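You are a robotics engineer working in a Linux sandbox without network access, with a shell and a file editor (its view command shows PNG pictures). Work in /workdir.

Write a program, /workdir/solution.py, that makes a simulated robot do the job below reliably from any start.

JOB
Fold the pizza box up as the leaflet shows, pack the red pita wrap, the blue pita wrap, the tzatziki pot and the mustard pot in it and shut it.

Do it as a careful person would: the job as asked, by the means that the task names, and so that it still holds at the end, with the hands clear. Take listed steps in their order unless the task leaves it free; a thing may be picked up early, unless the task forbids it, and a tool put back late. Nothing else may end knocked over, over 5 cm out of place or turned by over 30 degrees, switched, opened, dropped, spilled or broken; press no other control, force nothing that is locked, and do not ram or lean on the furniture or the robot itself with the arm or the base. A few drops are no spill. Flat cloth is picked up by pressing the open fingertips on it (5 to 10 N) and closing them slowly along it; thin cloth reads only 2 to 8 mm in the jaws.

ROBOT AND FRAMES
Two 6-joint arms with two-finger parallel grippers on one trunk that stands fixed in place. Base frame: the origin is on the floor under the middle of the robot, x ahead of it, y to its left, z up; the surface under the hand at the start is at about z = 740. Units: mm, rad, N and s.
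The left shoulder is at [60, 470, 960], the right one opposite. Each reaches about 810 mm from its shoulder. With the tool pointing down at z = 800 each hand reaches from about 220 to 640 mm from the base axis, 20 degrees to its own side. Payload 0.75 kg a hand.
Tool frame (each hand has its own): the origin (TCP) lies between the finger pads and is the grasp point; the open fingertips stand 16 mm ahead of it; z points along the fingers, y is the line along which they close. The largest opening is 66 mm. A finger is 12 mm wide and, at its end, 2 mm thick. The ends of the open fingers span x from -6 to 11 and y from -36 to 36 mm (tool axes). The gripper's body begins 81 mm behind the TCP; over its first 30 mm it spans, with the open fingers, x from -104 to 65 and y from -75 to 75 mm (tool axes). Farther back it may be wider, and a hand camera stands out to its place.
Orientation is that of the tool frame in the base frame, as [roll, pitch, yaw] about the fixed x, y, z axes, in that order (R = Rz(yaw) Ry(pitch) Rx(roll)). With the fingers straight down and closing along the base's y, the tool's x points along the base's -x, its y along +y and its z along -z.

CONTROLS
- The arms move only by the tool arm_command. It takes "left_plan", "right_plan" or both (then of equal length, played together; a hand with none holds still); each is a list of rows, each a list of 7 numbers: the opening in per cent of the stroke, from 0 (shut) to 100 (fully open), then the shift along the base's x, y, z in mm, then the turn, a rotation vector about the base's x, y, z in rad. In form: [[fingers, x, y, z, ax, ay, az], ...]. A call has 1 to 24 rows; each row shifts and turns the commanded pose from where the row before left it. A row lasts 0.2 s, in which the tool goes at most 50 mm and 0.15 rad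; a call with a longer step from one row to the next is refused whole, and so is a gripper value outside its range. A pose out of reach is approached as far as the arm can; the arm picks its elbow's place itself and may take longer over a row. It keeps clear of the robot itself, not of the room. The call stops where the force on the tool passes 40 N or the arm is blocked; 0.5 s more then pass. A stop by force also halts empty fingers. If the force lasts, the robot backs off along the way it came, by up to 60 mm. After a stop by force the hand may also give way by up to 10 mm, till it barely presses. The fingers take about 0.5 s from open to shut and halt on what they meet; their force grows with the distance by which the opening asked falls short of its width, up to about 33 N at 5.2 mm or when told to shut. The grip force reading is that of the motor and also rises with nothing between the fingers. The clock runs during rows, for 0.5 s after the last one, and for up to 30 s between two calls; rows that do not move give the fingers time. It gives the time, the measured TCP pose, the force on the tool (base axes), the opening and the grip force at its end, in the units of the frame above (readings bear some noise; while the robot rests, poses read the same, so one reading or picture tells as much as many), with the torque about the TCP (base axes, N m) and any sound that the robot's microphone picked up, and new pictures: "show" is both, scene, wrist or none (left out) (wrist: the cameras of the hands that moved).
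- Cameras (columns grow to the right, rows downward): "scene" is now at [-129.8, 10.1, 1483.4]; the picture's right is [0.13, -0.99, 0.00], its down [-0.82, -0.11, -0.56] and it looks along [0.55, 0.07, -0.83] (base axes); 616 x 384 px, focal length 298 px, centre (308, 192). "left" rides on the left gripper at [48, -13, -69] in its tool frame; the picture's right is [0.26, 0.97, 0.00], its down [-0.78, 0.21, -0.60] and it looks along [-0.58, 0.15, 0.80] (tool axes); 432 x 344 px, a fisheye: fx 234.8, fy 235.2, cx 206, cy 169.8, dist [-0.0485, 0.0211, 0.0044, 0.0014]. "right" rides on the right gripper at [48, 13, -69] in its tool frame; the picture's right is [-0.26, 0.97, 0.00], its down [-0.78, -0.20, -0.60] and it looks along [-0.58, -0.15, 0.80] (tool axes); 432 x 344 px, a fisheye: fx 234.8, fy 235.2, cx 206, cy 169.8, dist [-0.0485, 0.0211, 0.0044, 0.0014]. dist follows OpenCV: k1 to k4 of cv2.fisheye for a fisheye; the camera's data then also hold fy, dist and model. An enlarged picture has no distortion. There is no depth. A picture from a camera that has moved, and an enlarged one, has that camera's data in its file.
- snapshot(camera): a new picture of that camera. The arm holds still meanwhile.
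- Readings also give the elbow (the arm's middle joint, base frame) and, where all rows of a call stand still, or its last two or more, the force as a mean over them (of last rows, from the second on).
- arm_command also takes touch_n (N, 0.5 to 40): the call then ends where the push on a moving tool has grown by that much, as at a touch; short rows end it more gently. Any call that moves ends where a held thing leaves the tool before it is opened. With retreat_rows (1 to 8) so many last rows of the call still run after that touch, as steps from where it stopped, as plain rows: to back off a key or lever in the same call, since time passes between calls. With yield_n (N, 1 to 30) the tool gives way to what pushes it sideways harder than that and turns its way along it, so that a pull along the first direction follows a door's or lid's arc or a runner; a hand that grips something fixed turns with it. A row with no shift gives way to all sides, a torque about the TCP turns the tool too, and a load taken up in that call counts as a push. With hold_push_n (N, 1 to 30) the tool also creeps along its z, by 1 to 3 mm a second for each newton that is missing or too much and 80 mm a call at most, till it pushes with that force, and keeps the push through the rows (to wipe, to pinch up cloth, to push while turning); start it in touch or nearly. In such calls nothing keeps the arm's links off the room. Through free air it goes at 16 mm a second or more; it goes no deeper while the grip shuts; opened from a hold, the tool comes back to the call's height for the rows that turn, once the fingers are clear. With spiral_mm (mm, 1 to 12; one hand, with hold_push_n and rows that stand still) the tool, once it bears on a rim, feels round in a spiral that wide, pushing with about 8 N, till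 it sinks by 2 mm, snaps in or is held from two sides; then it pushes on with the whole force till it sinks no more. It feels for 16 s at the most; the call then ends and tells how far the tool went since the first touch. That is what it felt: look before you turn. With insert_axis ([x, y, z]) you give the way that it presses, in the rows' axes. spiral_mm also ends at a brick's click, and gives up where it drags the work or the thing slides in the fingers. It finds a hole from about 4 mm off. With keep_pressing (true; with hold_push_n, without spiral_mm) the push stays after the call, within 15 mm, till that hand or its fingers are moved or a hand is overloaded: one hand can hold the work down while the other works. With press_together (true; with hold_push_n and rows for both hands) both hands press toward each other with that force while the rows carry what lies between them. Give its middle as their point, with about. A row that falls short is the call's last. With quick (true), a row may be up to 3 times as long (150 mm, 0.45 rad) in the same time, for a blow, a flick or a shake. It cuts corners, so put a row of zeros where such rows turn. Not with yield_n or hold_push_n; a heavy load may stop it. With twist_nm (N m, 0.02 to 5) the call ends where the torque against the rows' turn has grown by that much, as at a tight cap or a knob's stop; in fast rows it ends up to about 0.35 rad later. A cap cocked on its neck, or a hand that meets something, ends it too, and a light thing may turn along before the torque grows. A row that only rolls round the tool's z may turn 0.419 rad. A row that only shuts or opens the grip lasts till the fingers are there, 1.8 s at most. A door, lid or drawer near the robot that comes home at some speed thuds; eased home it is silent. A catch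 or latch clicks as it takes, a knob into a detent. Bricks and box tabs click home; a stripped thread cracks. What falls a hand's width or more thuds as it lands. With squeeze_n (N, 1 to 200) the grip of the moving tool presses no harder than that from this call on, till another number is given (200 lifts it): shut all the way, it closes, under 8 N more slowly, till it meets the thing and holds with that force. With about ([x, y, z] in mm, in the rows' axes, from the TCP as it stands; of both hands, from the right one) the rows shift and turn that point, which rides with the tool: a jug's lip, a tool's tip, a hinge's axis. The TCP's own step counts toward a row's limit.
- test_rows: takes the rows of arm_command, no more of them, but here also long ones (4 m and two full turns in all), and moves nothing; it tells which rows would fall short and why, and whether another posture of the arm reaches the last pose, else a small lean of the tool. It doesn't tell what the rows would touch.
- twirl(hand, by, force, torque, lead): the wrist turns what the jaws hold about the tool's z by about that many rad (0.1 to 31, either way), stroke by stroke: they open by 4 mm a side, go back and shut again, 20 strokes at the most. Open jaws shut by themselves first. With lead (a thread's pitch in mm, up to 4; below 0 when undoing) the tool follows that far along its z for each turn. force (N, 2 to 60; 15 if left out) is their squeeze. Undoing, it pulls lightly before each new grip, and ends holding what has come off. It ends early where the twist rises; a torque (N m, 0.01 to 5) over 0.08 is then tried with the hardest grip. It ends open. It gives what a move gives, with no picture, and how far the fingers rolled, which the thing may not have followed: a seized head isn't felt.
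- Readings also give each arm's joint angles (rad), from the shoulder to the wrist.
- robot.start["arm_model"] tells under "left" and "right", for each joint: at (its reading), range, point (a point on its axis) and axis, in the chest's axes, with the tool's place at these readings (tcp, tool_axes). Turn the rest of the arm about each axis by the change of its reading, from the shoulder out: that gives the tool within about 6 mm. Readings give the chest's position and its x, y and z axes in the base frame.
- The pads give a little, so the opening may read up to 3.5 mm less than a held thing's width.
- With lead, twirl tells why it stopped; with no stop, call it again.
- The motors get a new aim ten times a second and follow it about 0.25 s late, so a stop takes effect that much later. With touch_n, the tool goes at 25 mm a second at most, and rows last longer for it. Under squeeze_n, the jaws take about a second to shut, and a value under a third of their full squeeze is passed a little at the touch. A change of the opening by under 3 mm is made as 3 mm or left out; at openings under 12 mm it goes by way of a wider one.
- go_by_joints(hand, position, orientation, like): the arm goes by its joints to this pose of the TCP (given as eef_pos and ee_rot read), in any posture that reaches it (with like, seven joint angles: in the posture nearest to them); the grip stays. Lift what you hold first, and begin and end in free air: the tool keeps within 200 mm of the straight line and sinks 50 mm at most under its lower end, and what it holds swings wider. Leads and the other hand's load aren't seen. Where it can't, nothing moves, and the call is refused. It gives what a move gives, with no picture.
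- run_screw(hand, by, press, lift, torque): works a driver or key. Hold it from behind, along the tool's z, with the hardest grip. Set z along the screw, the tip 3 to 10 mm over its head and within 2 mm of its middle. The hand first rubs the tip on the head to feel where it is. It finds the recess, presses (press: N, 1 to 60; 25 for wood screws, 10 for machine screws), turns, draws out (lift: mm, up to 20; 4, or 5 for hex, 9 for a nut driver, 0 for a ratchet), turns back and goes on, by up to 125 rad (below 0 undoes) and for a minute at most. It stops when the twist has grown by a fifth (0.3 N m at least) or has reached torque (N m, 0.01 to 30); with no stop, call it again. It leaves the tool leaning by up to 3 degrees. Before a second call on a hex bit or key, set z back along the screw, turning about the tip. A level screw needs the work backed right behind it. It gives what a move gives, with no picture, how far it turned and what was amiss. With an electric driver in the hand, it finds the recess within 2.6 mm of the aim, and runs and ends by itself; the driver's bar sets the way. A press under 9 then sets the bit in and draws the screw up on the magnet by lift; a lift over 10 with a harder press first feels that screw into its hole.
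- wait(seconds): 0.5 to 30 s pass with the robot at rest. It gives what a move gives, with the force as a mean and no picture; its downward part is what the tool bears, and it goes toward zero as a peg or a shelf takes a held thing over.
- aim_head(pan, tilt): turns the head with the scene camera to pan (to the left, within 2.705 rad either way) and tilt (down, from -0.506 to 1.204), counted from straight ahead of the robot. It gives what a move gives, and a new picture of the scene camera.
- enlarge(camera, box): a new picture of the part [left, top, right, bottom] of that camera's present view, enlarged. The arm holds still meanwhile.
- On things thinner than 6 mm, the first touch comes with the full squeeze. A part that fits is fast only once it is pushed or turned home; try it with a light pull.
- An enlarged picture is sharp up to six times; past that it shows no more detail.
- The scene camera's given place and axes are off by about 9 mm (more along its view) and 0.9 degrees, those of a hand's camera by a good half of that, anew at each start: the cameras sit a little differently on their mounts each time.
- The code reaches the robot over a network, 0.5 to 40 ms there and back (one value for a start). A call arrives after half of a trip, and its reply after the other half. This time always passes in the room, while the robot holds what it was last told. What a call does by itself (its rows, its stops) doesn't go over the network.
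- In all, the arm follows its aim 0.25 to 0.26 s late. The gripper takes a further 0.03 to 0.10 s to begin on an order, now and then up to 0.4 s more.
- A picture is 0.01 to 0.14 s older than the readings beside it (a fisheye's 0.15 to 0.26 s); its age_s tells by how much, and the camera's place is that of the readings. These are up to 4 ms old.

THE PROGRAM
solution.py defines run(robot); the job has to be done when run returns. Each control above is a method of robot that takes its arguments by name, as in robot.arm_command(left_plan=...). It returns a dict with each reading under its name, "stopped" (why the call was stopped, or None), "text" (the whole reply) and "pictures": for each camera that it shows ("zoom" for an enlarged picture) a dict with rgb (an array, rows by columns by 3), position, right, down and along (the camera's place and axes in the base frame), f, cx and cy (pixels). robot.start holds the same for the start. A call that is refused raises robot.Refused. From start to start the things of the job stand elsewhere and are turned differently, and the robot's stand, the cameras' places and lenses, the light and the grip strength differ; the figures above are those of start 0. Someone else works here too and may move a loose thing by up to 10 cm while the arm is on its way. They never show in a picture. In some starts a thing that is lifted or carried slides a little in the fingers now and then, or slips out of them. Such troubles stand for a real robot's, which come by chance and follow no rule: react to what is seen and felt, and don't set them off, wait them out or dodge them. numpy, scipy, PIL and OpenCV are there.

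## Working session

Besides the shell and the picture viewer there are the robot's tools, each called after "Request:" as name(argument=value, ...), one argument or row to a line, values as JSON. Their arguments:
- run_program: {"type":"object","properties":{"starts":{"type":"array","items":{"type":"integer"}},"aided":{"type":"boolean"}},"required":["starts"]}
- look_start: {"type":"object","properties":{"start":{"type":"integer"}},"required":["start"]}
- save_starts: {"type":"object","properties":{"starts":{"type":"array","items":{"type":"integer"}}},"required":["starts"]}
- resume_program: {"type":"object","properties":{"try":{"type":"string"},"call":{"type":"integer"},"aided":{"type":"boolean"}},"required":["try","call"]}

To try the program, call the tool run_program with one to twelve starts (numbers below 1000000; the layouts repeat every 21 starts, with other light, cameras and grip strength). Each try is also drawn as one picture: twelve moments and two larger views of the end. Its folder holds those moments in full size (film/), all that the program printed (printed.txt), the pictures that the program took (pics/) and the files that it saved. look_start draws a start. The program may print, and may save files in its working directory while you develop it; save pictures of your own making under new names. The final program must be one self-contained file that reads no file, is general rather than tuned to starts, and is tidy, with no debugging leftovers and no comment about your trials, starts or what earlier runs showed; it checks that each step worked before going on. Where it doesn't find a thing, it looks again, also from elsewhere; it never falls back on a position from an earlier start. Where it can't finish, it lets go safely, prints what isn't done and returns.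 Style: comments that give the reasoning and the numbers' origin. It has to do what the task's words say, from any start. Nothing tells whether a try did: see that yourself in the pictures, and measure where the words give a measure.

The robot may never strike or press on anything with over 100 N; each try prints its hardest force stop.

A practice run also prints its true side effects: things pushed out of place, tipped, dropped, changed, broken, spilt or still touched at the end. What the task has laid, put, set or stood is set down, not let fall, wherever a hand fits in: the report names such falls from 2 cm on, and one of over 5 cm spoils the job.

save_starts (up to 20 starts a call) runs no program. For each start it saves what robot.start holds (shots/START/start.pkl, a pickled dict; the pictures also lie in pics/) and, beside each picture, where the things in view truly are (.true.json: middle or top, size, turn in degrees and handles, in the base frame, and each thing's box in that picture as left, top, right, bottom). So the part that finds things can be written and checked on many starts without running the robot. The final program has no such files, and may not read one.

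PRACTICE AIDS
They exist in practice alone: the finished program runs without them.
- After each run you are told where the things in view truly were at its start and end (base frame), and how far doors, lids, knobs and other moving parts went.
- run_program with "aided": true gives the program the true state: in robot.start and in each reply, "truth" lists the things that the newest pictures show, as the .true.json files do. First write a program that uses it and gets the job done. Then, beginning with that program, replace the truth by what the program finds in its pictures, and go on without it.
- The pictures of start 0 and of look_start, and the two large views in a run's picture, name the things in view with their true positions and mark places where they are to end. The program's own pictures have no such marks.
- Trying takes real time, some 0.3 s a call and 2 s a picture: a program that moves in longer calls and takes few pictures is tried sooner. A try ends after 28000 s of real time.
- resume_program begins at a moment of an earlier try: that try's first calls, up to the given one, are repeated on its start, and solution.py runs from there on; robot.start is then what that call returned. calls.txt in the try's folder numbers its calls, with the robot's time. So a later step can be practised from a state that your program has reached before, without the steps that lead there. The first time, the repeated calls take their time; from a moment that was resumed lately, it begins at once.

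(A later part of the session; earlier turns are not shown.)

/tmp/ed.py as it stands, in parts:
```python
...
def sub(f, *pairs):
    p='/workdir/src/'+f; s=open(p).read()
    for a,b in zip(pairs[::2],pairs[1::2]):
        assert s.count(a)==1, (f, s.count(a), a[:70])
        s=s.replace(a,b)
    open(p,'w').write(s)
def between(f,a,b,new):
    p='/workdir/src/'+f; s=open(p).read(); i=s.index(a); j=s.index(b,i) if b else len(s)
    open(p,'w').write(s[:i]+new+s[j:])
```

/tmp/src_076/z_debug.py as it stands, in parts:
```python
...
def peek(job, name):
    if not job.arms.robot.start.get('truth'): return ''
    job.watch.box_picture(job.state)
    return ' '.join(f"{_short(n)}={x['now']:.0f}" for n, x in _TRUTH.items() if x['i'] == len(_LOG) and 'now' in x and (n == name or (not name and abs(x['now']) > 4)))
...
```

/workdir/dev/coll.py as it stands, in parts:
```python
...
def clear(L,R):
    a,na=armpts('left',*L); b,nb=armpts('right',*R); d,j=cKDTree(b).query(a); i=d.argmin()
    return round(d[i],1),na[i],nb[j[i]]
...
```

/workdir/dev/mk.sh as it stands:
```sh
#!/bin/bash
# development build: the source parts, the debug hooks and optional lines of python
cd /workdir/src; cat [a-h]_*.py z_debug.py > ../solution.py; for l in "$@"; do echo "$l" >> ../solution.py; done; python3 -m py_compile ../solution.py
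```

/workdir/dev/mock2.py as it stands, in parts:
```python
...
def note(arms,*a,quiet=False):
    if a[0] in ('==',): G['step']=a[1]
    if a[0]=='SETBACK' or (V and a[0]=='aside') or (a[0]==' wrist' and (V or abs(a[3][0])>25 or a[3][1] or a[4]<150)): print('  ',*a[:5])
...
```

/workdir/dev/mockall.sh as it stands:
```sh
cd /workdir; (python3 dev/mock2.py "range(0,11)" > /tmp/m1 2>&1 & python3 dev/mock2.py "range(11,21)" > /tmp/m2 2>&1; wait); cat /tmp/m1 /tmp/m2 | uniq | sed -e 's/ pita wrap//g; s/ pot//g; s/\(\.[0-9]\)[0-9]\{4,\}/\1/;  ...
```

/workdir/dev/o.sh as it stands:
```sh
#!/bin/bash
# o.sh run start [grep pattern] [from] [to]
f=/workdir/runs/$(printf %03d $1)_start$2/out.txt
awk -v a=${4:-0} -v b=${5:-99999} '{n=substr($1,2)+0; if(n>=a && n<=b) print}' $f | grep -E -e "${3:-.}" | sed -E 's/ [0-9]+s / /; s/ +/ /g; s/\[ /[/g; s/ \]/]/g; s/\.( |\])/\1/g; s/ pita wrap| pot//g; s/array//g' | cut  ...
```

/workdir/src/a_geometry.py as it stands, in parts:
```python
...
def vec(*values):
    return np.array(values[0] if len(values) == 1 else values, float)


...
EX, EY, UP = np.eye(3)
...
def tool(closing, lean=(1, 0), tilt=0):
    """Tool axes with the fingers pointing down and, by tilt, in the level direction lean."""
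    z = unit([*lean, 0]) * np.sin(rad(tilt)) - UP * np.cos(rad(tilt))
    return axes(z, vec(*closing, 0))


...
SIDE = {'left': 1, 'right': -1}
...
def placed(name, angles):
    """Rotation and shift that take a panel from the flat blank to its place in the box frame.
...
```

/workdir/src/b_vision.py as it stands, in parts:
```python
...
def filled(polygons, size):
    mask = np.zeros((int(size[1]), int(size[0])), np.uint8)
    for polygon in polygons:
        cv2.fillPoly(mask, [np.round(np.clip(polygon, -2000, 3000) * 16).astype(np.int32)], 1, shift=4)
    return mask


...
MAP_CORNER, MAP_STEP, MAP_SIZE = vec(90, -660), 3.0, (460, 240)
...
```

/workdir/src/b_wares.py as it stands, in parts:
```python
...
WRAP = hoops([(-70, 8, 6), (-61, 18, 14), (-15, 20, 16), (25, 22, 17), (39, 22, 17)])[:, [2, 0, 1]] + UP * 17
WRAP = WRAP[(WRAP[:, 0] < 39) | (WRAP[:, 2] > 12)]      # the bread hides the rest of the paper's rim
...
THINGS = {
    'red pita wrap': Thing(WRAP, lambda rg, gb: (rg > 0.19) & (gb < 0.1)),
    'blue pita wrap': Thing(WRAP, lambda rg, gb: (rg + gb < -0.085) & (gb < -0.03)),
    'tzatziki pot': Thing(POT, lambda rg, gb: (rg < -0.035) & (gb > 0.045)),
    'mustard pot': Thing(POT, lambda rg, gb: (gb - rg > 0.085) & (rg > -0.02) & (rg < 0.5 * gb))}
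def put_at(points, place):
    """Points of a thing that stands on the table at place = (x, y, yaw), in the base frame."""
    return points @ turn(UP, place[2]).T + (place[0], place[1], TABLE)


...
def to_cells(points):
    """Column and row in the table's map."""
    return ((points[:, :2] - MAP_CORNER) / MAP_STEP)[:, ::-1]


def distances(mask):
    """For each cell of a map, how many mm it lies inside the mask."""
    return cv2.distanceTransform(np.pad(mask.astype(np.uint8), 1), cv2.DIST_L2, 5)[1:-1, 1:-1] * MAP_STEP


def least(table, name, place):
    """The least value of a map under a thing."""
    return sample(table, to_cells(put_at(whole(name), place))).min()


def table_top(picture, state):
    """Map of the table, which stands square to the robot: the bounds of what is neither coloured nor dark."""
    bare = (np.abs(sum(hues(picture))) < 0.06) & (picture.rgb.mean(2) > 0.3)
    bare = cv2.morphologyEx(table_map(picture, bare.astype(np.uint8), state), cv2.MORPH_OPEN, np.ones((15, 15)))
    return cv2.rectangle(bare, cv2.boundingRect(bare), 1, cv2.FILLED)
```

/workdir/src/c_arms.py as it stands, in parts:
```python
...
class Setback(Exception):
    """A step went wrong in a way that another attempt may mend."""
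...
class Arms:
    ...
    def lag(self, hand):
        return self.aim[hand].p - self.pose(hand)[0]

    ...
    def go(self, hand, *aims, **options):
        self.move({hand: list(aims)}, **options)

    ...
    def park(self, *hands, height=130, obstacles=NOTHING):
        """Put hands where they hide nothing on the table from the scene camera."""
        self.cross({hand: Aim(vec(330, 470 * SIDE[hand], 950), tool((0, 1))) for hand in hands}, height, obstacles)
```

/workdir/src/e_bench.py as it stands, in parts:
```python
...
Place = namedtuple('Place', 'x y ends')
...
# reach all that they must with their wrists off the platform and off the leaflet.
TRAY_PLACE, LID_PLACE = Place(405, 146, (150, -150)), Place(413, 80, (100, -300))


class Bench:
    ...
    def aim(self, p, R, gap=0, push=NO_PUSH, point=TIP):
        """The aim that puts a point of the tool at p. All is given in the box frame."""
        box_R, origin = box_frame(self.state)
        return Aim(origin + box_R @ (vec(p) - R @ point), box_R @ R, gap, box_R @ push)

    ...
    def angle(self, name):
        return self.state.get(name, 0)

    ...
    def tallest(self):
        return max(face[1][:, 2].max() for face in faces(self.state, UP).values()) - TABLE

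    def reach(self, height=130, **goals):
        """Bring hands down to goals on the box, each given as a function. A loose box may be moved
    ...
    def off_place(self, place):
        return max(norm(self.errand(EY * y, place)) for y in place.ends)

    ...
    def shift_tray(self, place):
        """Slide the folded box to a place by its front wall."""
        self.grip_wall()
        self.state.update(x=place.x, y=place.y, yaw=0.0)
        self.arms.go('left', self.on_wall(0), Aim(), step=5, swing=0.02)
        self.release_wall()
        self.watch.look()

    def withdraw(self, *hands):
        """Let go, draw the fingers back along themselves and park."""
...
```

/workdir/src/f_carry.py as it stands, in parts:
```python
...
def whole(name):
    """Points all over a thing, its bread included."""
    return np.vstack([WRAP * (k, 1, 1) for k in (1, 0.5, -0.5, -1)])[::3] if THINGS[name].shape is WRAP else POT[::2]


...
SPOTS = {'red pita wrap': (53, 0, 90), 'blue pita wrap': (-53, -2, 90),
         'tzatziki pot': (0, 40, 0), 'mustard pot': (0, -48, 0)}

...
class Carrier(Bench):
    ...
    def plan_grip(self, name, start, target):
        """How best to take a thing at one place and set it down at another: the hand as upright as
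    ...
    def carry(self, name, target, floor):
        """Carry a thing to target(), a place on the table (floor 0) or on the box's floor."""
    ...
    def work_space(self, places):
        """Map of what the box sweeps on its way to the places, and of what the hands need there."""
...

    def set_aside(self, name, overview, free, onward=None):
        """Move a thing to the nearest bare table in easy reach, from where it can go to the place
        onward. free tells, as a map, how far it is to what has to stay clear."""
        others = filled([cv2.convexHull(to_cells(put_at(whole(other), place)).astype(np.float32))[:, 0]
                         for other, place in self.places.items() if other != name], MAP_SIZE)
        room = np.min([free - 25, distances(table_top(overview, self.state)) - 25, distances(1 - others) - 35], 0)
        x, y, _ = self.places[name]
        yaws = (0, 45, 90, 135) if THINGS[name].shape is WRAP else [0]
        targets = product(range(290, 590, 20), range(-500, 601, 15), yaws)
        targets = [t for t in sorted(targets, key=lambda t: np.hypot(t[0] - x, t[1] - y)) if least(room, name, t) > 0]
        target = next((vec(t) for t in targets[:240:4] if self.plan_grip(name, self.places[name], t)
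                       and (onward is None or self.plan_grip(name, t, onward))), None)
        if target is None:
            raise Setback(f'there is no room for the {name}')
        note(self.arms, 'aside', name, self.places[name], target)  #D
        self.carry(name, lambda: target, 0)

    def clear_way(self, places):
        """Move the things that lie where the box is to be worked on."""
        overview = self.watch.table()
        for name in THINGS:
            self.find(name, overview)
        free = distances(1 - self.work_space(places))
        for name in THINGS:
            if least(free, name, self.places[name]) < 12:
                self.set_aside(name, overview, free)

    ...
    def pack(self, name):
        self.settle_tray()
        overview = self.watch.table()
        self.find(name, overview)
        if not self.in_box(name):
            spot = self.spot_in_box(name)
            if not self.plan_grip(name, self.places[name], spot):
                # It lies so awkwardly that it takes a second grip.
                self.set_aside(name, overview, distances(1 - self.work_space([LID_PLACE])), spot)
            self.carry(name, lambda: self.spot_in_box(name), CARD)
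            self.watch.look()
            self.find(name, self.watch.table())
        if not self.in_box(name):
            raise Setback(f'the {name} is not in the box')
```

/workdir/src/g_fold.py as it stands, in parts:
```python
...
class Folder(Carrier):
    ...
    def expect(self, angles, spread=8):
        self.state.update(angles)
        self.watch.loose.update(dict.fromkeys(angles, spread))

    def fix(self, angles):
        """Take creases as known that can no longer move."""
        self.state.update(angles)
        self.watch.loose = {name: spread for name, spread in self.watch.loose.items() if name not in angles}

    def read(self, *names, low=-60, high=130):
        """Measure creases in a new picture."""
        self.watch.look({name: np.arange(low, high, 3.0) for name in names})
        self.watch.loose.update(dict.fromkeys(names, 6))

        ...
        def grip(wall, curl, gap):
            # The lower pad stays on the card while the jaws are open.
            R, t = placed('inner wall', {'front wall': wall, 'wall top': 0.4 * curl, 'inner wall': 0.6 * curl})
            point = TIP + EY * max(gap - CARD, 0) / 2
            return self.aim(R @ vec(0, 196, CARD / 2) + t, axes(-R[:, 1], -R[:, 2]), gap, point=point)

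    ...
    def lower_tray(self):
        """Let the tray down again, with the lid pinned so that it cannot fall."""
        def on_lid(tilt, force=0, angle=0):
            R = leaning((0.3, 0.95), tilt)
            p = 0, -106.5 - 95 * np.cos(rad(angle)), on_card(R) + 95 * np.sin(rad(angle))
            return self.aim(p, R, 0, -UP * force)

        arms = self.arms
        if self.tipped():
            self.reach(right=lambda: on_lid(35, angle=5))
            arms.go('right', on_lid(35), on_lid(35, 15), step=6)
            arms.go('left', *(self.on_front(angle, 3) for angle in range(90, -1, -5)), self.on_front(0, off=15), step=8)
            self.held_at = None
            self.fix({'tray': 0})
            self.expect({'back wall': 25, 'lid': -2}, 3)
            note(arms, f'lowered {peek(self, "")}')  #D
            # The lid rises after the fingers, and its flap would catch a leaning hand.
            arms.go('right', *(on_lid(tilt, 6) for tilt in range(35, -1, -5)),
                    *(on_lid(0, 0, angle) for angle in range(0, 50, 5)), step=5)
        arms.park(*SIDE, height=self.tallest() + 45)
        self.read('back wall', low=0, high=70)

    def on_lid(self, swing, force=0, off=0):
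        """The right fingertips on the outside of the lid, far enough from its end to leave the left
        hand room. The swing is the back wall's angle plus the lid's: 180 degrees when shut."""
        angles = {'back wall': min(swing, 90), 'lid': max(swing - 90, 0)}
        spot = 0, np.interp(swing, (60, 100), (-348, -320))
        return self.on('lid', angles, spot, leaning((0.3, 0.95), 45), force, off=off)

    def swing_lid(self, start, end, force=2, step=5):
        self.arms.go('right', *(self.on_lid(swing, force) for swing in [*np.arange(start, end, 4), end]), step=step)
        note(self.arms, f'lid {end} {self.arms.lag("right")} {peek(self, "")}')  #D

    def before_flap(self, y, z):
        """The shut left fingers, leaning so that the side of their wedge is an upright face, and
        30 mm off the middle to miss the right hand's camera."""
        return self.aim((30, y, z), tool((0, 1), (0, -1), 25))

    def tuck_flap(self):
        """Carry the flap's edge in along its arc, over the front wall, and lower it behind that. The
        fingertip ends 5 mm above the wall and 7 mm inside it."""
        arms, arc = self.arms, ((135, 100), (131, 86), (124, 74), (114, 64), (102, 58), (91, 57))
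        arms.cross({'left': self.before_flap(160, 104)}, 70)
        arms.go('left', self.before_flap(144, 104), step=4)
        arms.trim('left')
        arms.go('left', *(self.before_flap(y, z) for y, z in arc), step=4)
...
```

```bash
cd /workdir; cat > /tmp/e.py <<'EOF'
exec(open('/workdir/dev/ed.py').read())
sub('g_fold.py', """        arms.park(*SIDE, height=self.tallest() + 45)
        self.read('back wall', low=0, high=70)
""", """        arms.park(*SIDE, height=self.tallest() + 45)
        try:
            self.read('back wall', low=0, high=70)
        except Setback:
            self.rock_down()
            self.read('back wall', low=0, high=70)

    def rock_down(self):
        \"\"\"With its back wall set at over 30 degrees, the box can rest on its lid with the tray in the
        air. A fingertip on the front wall rocks it back onto its floor.\"\"\"
        def on_top(tipped, off=0):
            R, t = placed('floor', {'tray': tipped})
            return self.aim(R @ vec(0, 105, 52) + t + UP * off, tool((1, 0)))

        try:
            self.state.update({'tray': 33, 'back wall': 0})
            self.read('tray', low=15, high=45)
            start = self.angle('tray')
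            self.reach(self.tallest() + 45, left=lambda: on_top(start, 12))
            self.arms.go('left', *map(on_top, np.linspace(start, 2, 8)), step=4)
            note(self.arms, f'rocked {self.arms.lag("left")} {peek(self, "")}')  #D
        finally:
            self.fix({'tray': 0})
            self.expect({'back wall': 30})
        self.withdraw('left')
""")
sub('f_carry.py', "'mustard pot': (0, -48, 0)}", "'mustard pot': (2, -54, 0)}")
between('f_carry.py', "    def set_aside(self", "    def clear_way", '''    def bare_place(self, name, overview, free, onward=None):
        """The nearest bare table to which a thing can be carried, and from where it can go to the
        place onward; or None. free tells, as a map, how far it is to what has to stay clear."""
        others = filled([cv2.convexHull(to_cells(put_at(whole(other), place)).astype(np.float32))[:, 0]
                         for other, place in self.places.items() if other != name], MAP_SIZE)
        room = np.min([free - 25, distances(table_top(overview, self.state)) - 25, distances(1 - others) - 35], 0)
        x, y, _ = self.places[name]
        yaws = (0, 45, 90, 135) if THINGS[name].shape is WRAP else [0]
        targets = product(range(290, 590, 20), range(-500, 601, 15), yaws)
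        targets = [t for t in sorted(targets, key=lambda t: np.hypot(t[0] - x, t[1] - y)) if least(room, name, t) > 0]
        # The nearest places are tried closely, the rest of the table more loosely.
        return next((vec(t) for t in targets[:240:4] + targets[240::len(targets) // 60 + 1]
                     if self.plan_grip(name, self.places[name], t)
                     and (onward is None or self.plan_grip(name, t, onward))), None)

    def set_aside(self, name, target):
        if target is None:
            raise Setback(f'there is no room for the {name}')
        note(self.arms, 'aside', name, self.places[name], target)  #D
        self.carry(name, lambda: target, 0)

''')
sub('f_carry.py', "self.set_aside(name, overview, free)", "self.set_aside(name, self.bare_place(name, overview, free))")
sub('f_carry.py', """                # It lies so awkwardly that it takes a second grip.
                self.set_aside(name, overview, distances(1 - self.work_space([LID_PLACE])), spot)
""", """                # Either it lies so awkwardly that it takes a second grip, or the box is too far off.
                halfway = self.bare_place(name, overview, distances(1 - self.work_space([LID_PLACE])), spot)
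                if halfway is None and self.off_place(NEAR_PLACE) > 6:
                    self.shift_tray(NEAR_PLACE)
                else:
                    self.set_aside(name, halfway)
""")
sub('e_bench.py', """TRAY_PLACE, LID_PLACE = Place(405, 146, (150, -150)), Place(413, 80, (100, -300))
""", """TRAY_PLACE, LID_PLACE = Place(405, 146, (150, -150)), Place(413, 80, (100, -300))
NEAR_PLACE = Place(405, 68, (100, -100))    # as near to the right shoulder as will also do for the lid
""")
EOF
python3 /tmp/e.py; cat dev/ed.py; sed -n '/def bare_place/,$p' src/f_carry.py
```

```text
import re
def sub(f, *pairs):
    p='/workdir/src/'+f; s=open(p).read()
    for a,b in zip(pairs[::2],pairs[1::2]):
        assert s.count(a)==1, (f, s.count(a), a[:70])
        s=s.replace(a,b)
    open(p,'w').write(s)
def between(f,a,b,new):
    p='/workdir/src/'+f; s=open(p).read(); i=s.index(a); j=s.index(b,i) if b else len(s)
    open(p,'w').write(s[:i]+new+s[j:])
    def bare_place(self, name, overview, free, onward=None):
        """The nearest bare table to which a thing can be carried, and from where it can go to the
        place onward; or None. free tells, as a map, how far it is to what has to stay clear."""
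        others = filled([cv2.convexHull(to_cells(put_at(whole(other), place)).astype(np.float32))[:, 0]
                         for other, place in self.places.items() if other != name], MAP_SIZE)
        room = np.min([free - 25, distances(table_top(overview, self.state)) - 25, distances(1 - others) - 35], 0)
        x, y, _ = self.places[name]
        yaws = (0, 45, 90, 135) if THINGS[name].shape is WRAP else [0]
        targets = product(range(290, 590, 20), range(-500, 601, 15), yaws)
        targets = [t for t in sorted(targets, key=lambda t: np.hypot(t[0] - x, t[1] - y)) if least(room, name, t) > 0]
        # The nearest places are tried closely, the rest of the table more loosely.
        return next((vec(t) for t in targets[:240:4] + targets[240::len(targets) // 60 + 1]
                     if self.plan_grip(name, self.places[name], t)
                     and (onward is None or self.plan_grip(name, t, onward))), None)

    def set_aside(self, name, target):
        if target is None:
            raise Setback(f'there is no room for the {name}')
        note(self.arms, 'aside', name, self.places[name], target)  #D
        self.carry(name, lambda: target, 0)

    def clear_way(self, places):
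        """Move the things that lie where the box is to be worked on."""
        overview = self.watch.table()
        for name in THINGS:
            self.find(name, overview)
        free = distances(1 - self.work_space(places))
        for name in THINGS:
            if least(free, name, self.places[name]) < 12:
                self.set_aside(name, self.bare_place(name, overview, free))

    def spot_in_box(self, name):
        R, origin = box_frame(self.state)
        x, y, yaw = SPOTS[name]
        return vec(*(origin + R @ (x, y, 0))[:2], yaw + self.state['yaw'])

    def in_box(self, name):
        R, origin = box_frame(self.state)
        return np.abs((vec(*self.places[name][:2], TABLE) - origin) @ R).max() < 80

    def settle_tray(self):
        """22 mm off its place, the box is at the end of the right arm's reach."""
        self.watch.look()
        if self.off_place(LID_PLACE) > 22:
            self.shift_tray(LID_PLACE)

    def pack(self, name):
        self.settle_tray()
        overview = self.watch.table()
        self.find(name, overview)
        if not self.in_box(name):
            spot = self.spot_in_box(name)
            if not self.plan_grip(name, self.places[name], spot):
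                # Either it lies so awkwardly that it takes a second grip, or the box is too far off.
                halfway = self.bare_place(name, overview, distances(1 - self.work_space([LID_PLACE])), spot)
                if halfway is None and self.off_place(NEAR_PLACE) > 6:
                    self.shift_tray(NEAR_PLACE)
                else:
                    self.set_aside(name, halfway)
            self.carry(name, lambda: self.spot_in_box(name), CARD)
            self.watch.look()
            self.find(name, self.watch.table())
        if not self.in_box(name):
            raise Setback(f'the {name} is not in the box')
```

```bash
cd /workdir; grep -E "^#619 .*==" runs/085_start91/out.txt; grep -E "^#738 .*==" runs/085_start94/out.txt; bash dev/mk.sh "_run = run
def run(robot):
    global RESUME
    if robot.start['time_s'] < 1150: RESUME = ('085_start91', 619)
    else: RESUME = ('085_start94', 738); SPOTS['mustard pot'] = (0, -48, 0)
    _run(robot)"
```

```text
#619 1057s == lower the tray
#738 1284s == pack the mustard pot
```

Request:
resume_program(
  try="085_start91",
  call=619,
  aided=true,
)

```text
start 91: the program ran to its end; ended at 1343 s after 156 calls; force stops 0; side effects: none; picture: runs/086_start91/film.png
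truly, at the start (base frame, mm): pizza box middle [437.0, 201.0, 741.0], turned -180.0 degrees; red pita wrap middle [302.0, 510.0, 757.0], turned 10.0 degrees; pizza box inside top [437.0, 200.0, 743.0], turned -180.0 degrees; blue pita wrap middle [550.0, -340.0, 757.0], turned -33.0 degrees; tzatziki pot middle [401.0, 487.0, 756.0], turned -160.0 degrees; mustard pot middle [278.0, -373.0, 756.0], turned -106.0 degrees; pizza box wall top middle [436.0, 360.0, 741.0], turned to 0.0 degrees (shut 90.0, open 0.0); pizza box front wall middle [436.0, 333.0, 741.0], turned to -0.0 degrees (shut 90.0, open 0.0); pizza box inner wall middle [436.0, 388.0, 741.0], turned to 0.0 degrees (shut 90.0, open 0.0); pizza box right lid wing middle [321.0, -60.0, 741.0], turned to 0.0 degrees (shut 90.0, open 0.0); pizza box left front ear middle [562.0, 334.0, 741.0], turned to -0.0 degrees (shut 90.0, open 0.0); pizza box right front ear middle [310.0, 333.0, 741.0], turned to -0.0 degrees (shut 90.0, open 0.0); pizza box right back ear middle [311.0, 70.0, 741.0], turned to 0.0 degrees (shut 90.0, open 0.0); pizza box lid middle [437.0, -56.0, 741.0], turned to 0.0 degrees (shut 90.0, open 0.0); pizza box left side middle [563.0, 202.0, 741.0], turned to 0.0 degrees (shut 90.0, open 0.0); pizza box back wall middle [437.0, 70.0, 741.0], turned to -0.0 degrees (shut 90.0, open 0.0)
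truly, at the end (base frame, mm): pizza box middle [419.0, 81.0, 741.0], turned 178.0 degrees; red pita wrap middle [474.0, 80.0, 760.0], turned -1.0 degrees; pizza box inside top [419.0, 79.0, 743.0], turned 178.0 degrees; blue pita wrap middle [367.0, 84.0, 760.0], turned -2.0 degrees; tzatziki pot middle [423.0, 120.0, 759.0], turned 149.0 degrees; mustard pot middle [422.0, 29.0, 759.0], turned -34.0 degrees; pizza box wall top middle [424.0, 184.0, 791.0], turned to 88.8 degrees (shut 90.0, open 0.0); pizza box front wall middle [424.0, 188.0, 766.0], turned to 89.4 degrees (shut 90.0, open 0.0); pizza box inner wall middle [423.0, 180.0, 767.0], turned to 90.4 degrees (shut 90.0, open 0.0); pizza box lid flap middle [423.0, 176.0, 764.0], turned to 86.3 degrees (shut 90.0, open 0.0); pizza box right side middle [318.0, 85.0, 766.0], turned to 89.5 degrees (shut 90.0, open 0.0)
truly, parts that move: pizza box wall top turns from 90 (shut) to 0 (open) degrees: 0 at the start, 0 to 98.2 on the way, 88.8 at the end; pizza box front wall turns from 90 (shut) to 0 (open) degrees: -0 at the start, -0.2 to 90.7 on the way, 89.4 at the end; pizza box inner wall turns from 90 (shut) to 0 (open) degrees: 0 at the start, -1.5 to 108.8 on the way, 90.4 at the end; pizza box right lid wing turns from 90 (shut) to 0 (open) degrees: 0 at the start, 0 to 172 on the way, 102.3 at the end; pizza box left front ear turns from 90 (shut) to 0 (open) degrees: -0 at the start, -41.8 to 135.9 on the way, 89.6 at the end; pizza box right front ear turns from 90 (shut) to 0 (open) degrees: -0 at the start, -60.2 to 128.7 on the way, 89.6 at the end; pizza box right back ear turns from 90 (shut) to 0 (open) degrees: 0 at the start, -60.2 to 143 on the way, 90.2 at the end; pizza box lid turns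 from 90 (shut) to 0 (open) degrees: 0 at the start, -1.4 to 93.6 on the way, 93.6 at the end
```

Request:
resume_program(
  try="085_start94",
  call=738,
  aided=true,
)

```text
start 94: the program ran to its end; ended at 1458 s after 75 calls; force stops 0; side effects: none; picture: runs/087_start94/film.png
truly, at the start (base frame, mm): pizza box middle [408.0, 85.0, 741.0], turned -170.0 degrees; red pita wrap middle [602.0, 453.0, 757.0], turned 82.0 degrees; pizza box inside top [408.0, 83.0, 743.0], turned -170.0 degrees; blue pita wrap middle [431.0, -432.0, 757.0], turned -120.0 degrees; tzatziki pot middle [712.0, 215.0, 756.0], turned 75.0 degrees; mustard pot middle [307.0, -359.0, 756.0], turned -164.0 degrees; pizza box right lid wing middle [338.0, -192.0, 741.0], turned to 0.0 degrees (shut 90.0, open 0.0); pizza box right back ear middle [306.0, -65.0, 741.0], turned to 0.0 degrees (shut 90.0, open 0.0); pizza box right side middle [283.0, 63.0, 741.0], turned to 0.0 degrees (shut 90.0, open 0.0); pizza box right front ear middle [261.0, 194.0, 741.0], turned to -0.0 degrees (shut 90.0, open 0.0); pizza box lid middle [452.0, -168.0, 741.0], turned to 0.0 degrees (shut 90.0, open 0.0); pizza box back wall middle [430.0, -44.0, 741.0], turned to -0.0 degrees (shut 90.0, open 0.0); pizza box front wall middle [385.0, 214.0, 741.0], turned to -0.0 degrees (shut 90.0, open 0.0); pizza box wall top middle [380.0, 242.0, 741.0], turned to 0.0 degrees (shut 90.0, open 0.0); pizza box inner wall middle [376.0, 269.0, 741.0], turned to 0.0 degrees (shut 90.0, open 0.0); pizza box lid flap middle [473.0, -288.0, 741.0], turned to 0.0 degrees (shut 90.0, open 0.0)
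truly, at the end (base frame, mm): pizza box middle [403.0, 75.0, 741.0], turned -180.0 degrees; pizza box inside top [403.0, 74.0, 743.0], turned -180.0 degrees; blue pita wrap middle [353.0, 69.0, 760.0], turned -180.0 degrees; tzatziki pot middle [405.0, 114.0, 759.0], turned -28.0 degrees; mustard pot middle [405.0, 32.0, 759.0], turned -55.0 degrees; light bulb middle [200.0, 670.0, 1060.0], turned 90.0 degrees; pizza box wall top middle [402.0, 179.0, 791.0], turned to 87.0 degrees (shut 90.0, open 0.0); pizza box right front ear middle [330.0, 178.0, 766.0], turned to 89.6 degrees (shut 90.0, open 0.0); pizza box front wall middle [402.0, 182.0, 766.0], turned to 89.4 degrees (shut 90.0, open 0.0); pizza box inner wall middle [402.0, 175.0, 767.0], turned to 92.1 degrees (shut 90.0, open 0.0); pizza box lid flap middle [402.0, 170.0, 764.0], turned to 85.5 degrees (shut 90.0, open 0.0); pizza box left front ear middle [474.0, 179.0, 766.0], turned to 89.6 degrees (shut 90.0, open 0.0); battery charger middle [370.0, 880.0, 839.0], turned -180.0 degrees
truly, parts that move: pizza box right lid wing turns from 90 (shut) to 0 (open) degrees: 0 at the start, 0 to 172 on the way, 102.1 at the end; pizza box right back ear turns from 90 (shut) to 0 (open) degrees: 0 at the start, -77.7 to 148.7 on the way, 89.4 at the end; pizza box right side turns from 90 (shut) to 0 (open) degrees: 0 at the start, 0 to 160.6 on the way, 89.8 at the end; pizza box right front ear turns from 90 (shut) to 0 (open) degrees: -0 at the start, -77.7 to 125.7 on the way, 89.6 at the end; pizza box lid turns from 90 (shut) to 0 (open) degrees: 0 at the start, -2.1 to 94.3 on the way, 94.3 at the end; pizza box back wall turns from 90 (shut) to 0 (open) degrees: -0 at the start, -0.1 to 91.3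 on the way, 87.6 at the end; pizza box front wall turns from 90 (shut) to 0 (open) degrees: -0 at the start, -0.2 to 90.6 on the way, 89.4 at the end; pizza box wall top turns from 90 (shut) to 0 (open) degrees: 0 at the start, -0.3 to 97.3 on the way, 87 at the end
```

```bash
cd /workdir; bash dev/o.sh 86 91 . | head -30; echo ...; bash dev/o.sh 86 91 "SETBACK|END|mustard"; echo ----; bash dev/o.sh 87 94 . | head -40; cat runs/086_start91/printed.txt runs/087_start94/printed.txt
```

```text
#619 == lower the tray
#627 lowered Fwall=89 Iwall=90 FFear=90 NFear=90 Bwall=34 Nwing=102 NBear=84 FBear=88 Fwing=99
#631 look! [416.7 84.2 -1.5] q=0.44 Bwall=25
#633 look! [416.7 84.2 -1.5] q=0.40 Bwall=25
#634 look! [416.5 83.3 -1.7] q=0.97 tray=33
#636 look [416.6 83.2 -1.7] q=0.95 
#641 rocked [-0.3 -0.8 0.7] Fwall=89 Iwall=90 Wtop=90 FFear=90 NFear=90 Nside=89 Fside=89 Bwall=35 NBear=85 FBear=88
#644 look! [418.3 85.4 -1.1] q=0.91 [0.3 3.4 0.9] Bwall=29
#644 == pack the red
#645 look [418.5 85.5 -1.2] q=0.91 [0.5 3.5 0.8]
#647 find red [300.2 517.4 100.3] 0.73 err [-1.8 7.4] 0 z=757.0 tilt=0
#650 wrist red left (0, 0) 174.9 [1 -2.3 -0.3] 0.68 err [-0.8 5.1] -0 z=757.0 tilt=0
#655 grip 39.4 [1.6 -0.6 0.5]
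#656 grip 39.4 [2.2 -2.2 1.7]
#657 look [418.1 85.4 -1.1] q=0.86 [0.1 3.4 0.9]
#660 grip 39.4 [0.5 0.6 1.5]
#664 look [418.4 85.5 -1.2] q=0.90 [0.4 3.5 0.8]
#666 find red [477.6 85 89] 0.71 err [4.6 4] 0 z=760.0 tilt=0
#666 == pack the blue
#667 look [418.4 85.5 -1.1] q=0.91 [0.4 3.5 0.9]
#669 find blue [548.1 -395.1 360.6] 0.72 err [2.1 1.9] 1 z=757.0 tilt=0
#673 wrist blue right (20, 0) 149.6 [-3.3 0.8 0.2] 0.71 err [-1.2 2.7] 1 z=757.0 tilt=0
#678 grip 38.5 [3.8 -1.6 5.2]
#681 grip 38.5 [2.1 2.3 4.3]
#682 look [418.3 85.6 -1.2] q=0.96 [0.3 3.6 0.8]
#685 landed ('right', ([3.1, 0.1, 0]))
#685 grip 38.5 [3.1 0.1 0]
#689 look [418.2 85.4 -1.1] q=0.92 [0.2 3.4 0.9]
#691 find blue [368.7 88 88.9] 0.65 err [2.7 4] -0 z=760.0 tilt=0
#691 == pack the tzatziki
...
#714 == pack the mustard
#717 find mustard [287.9 -393.8 11.3] 0.77 err [-1.1 2.2] 0 z=756.0 tilt=0
#720 wrist mustard right (-25, 0) 187.0 [1.9 1.3 -3.9] 0.75 err [0.8 3.4] 0 z=756.0 tilt=0
#736 find mustard [421.3 32.1 0.8] 0.72 err [0.3 3.1] 0 z=759.0 tilt=0
#775 END Fwall=89 Iwall=90 Wtop=89 FFear=90 NFear=90 Nside=90 Lflap=86
----
#738 == pack the mustard
#739 look [413.4 91.1 -0.5] q=0.81 [4.4 0.1 -0.5]
#741 find mustard [308.6 -438.4 -0.1] 0.76 err [-2.4 -2.4] 0 z=756.0 tilt=0
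#743 look [413.3 90.6 -0.7] q=0.83 [4.3 -0.4 -0.7]
#747 wall grip 8.4
#748 look [412.3 90 0.1] q=0.84 [3.3 -3 0.1]
#752 look [406.4 74.9 0] q=0.79 [4.4 -0.1 -1]
#755 wrist mustard right (15, 0) 168.0 [-0.2 0.2 -0.6] 0.74 err [-2.6 -2.3] 0 z=756.0 tilt=0
#760 grip 49.2 [2.7 -0.1 1]
#762 grip 49.2 [0.5 4 0.8]
#763 look [406.7 75.2 0.4] q=0.83 [4.7 0.2 -0.6]
#766 landed ('right', ([0.7, 1.3, 2.4]))
#766 grip 49.2 [0.7 1.3 2.4]
#771 look [406.4 74.9 0.2] q=0.80 [4.4 -0.1 -0.8]
#773 find mustard [409.3 30.8 2.6] 0.66 err [4.3 -1.2] 0 z=759.0 tilt=0
#773 == shut the lid
#774 look! [406.5 74.8 0] q=0.82 [4.5 -0.2 -1] Bwall=22 lid=3/-2
#775 look [406.5 74.8 0] q=0.81 [4.5 -0.2 -1]
#777 look [406.6 74.4 -0.2] q=0.81 [4.6 -0.6 -1.2]
#781 wall grip 8.4
#782 look [406.5 73.4 -0.2] q=0.90 [4.5 -2.6 -1.2]
#790 lid 120 [-1.1 2.6 -0.4] Lflap=72 Wtop=88 NFear=90 Fwall=90 Iwall=92 Nwing=102 lid=29 FFear=90 Fwing=102 Fside=90
#794 lid 159 [0.2 2.5 4.2] Lflap=71 Wtop=87 NFear=90 Fwall=89 Iwall=92 Nwing=102 lid=71 FFear=90 Fwing=102 Fside=90
#798 tuck [-1.1 -1.1 1.1] Lflap=103 Wtop=87 NFear=90 Fwall=89 Iwall=92 Nwing=102 lid=71 FFear=90 Fwing=102 Fside=90
#800 tucked [-4 -0.2 1] [-1.6 4.1 3.8] Lflap=92 Wtop=87 NFear=90 Fwall=89 Iwall=92 Nwing=102 lid=87 FFear=90 Fwing=102 Fside=90
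#804 lid 179 [-0.6 3.9 4.1] Lflap=86 Wtop=87 NFear=90 Fwall=89 Iwall=92 Nwing=102 lid=94 FFear=90 Fwing=102 Nside=90
#807 lid pressed [1.6 55 53.9] Lflap=86 Wtop=87 NFear=90 Fwall=89 Iwall=92 Nwing=102 lid=94 FFear=90 Fwing=102 Fside=90
#813 look! [407.2 75.7 0.3] q=0.98 [4.2 0.7 0.3] lid=96 Lflap=69/86
#813 END Lflap=86 Wtop=87 NFear=90 Fwall=89 Iwall=92 FFear=90
```

```bash
cd /workdir; bash dev/mk.sh; time bash dev/mockall.sh 2>&1 | tail -30 | cut -c1-160; cat dev/final.sh; bash dev/final.sh; wc -l solution.py; grep -n "#D\|note(\|peek(\|truth" solution.py
```

```text
0; wrist red left (10, -15) 93.0; lift the near side: slack 0.33 clear False; shut the lid: slack 0.22 hands 3 things 15
1; wrist red left (-25, -15) 49.5; make room: slack 0.09 clear False things 99; lift the near side: slack 0.36 clear False; shut the lid: slack 0.22 hands 3 thi
2; wrist red left (0, -20) 67.4; lift the near side: slack 0.33 clear False; shut the lid: slack 0.22 hands 3 things 15
3; lift the near side: slack 0.33 clear False; shut the lid: slack 0.22 hands 3 things 15
4; lift the near side: slack 0.33 clear False; shut the lid: slack 0.22 hands 3 things 15
5; lift the near side: slack 0.33 clear False; shut the lid: slack 0.22 hands 3 things 15
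6; lift the near side: slack 0.33 clear False; shut the lid: slack 0.22 hands 3 things 15
7; lift the near side: slack 0.33 clear False; shut the lid: slack 0.22 hands 3 things 15
8; wrist blue right (20, 0) 146.3; lift the near side: slack 0.33 clear False; shut the lid: slack 0.22 hands 3 things 15
9; lift the near side: slack 0.33 clear False; shut the lid: slack 0.22 hands 3 things 15
10; wrist tzatziki left (45, 0) 178.0; lift the near side: slack 0.33 clear False; pack the tzatziki: slack 0.12 clear False things 21; shut the lid: slack 0.22
11; lift the near side: slack 0.34 clear False; pack the mustard: slack 0.10 clear False things 13; shut the lid: slack 0.22 hands 3 things 15
12; wrist red left (10, 5) 159.8; lift the near side: slack 0.33 clear False; shut the lid: slack 0.22 hands 3 things 15
13; lift the near side: slack 0.33 clear False; shut the lid: slack 0.22 hands 3 things 15
14; lift the near side: slack 0.33 clear False; shut the lid: slack 0.22 hands 3 things 15
15; lift the near side: slack 0.33 clear False; shut the lid: slack 0.22 hands 3 things 15
16; lift the near side: slack 0.33 clear False; shut the lid: slack 0.22 hands 3 things 15
17; lift the near side: slack 0.33 clear False; shut the lid: slack 0.22 hands 3 things 15
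18; lift the near side: slack 0.33 clear False; shut the lid: slack 0.22 hands 3 things 15
19; wrist blue right (-30, -20) -84.9; lift the near side: slack 0.33 clear False; pack the blue: slack 0.06 clear False things 10; shut the lid: slack 0.22 han
20; lift the near side: slack 0.33 clear False; shut the lid: slack 0.22 hands 3 things 15;
#!/bin/bash
# the final build: the source parts without the debug hooks
cd /workdir/src; cat [a-h]_*.py | grep -v '#D$' > ../solution.py; python3 -m py_compile ../solution.py
1916 solution.py
real	2m41.057s
user	5m6.766s
sys	0m0.269s
```

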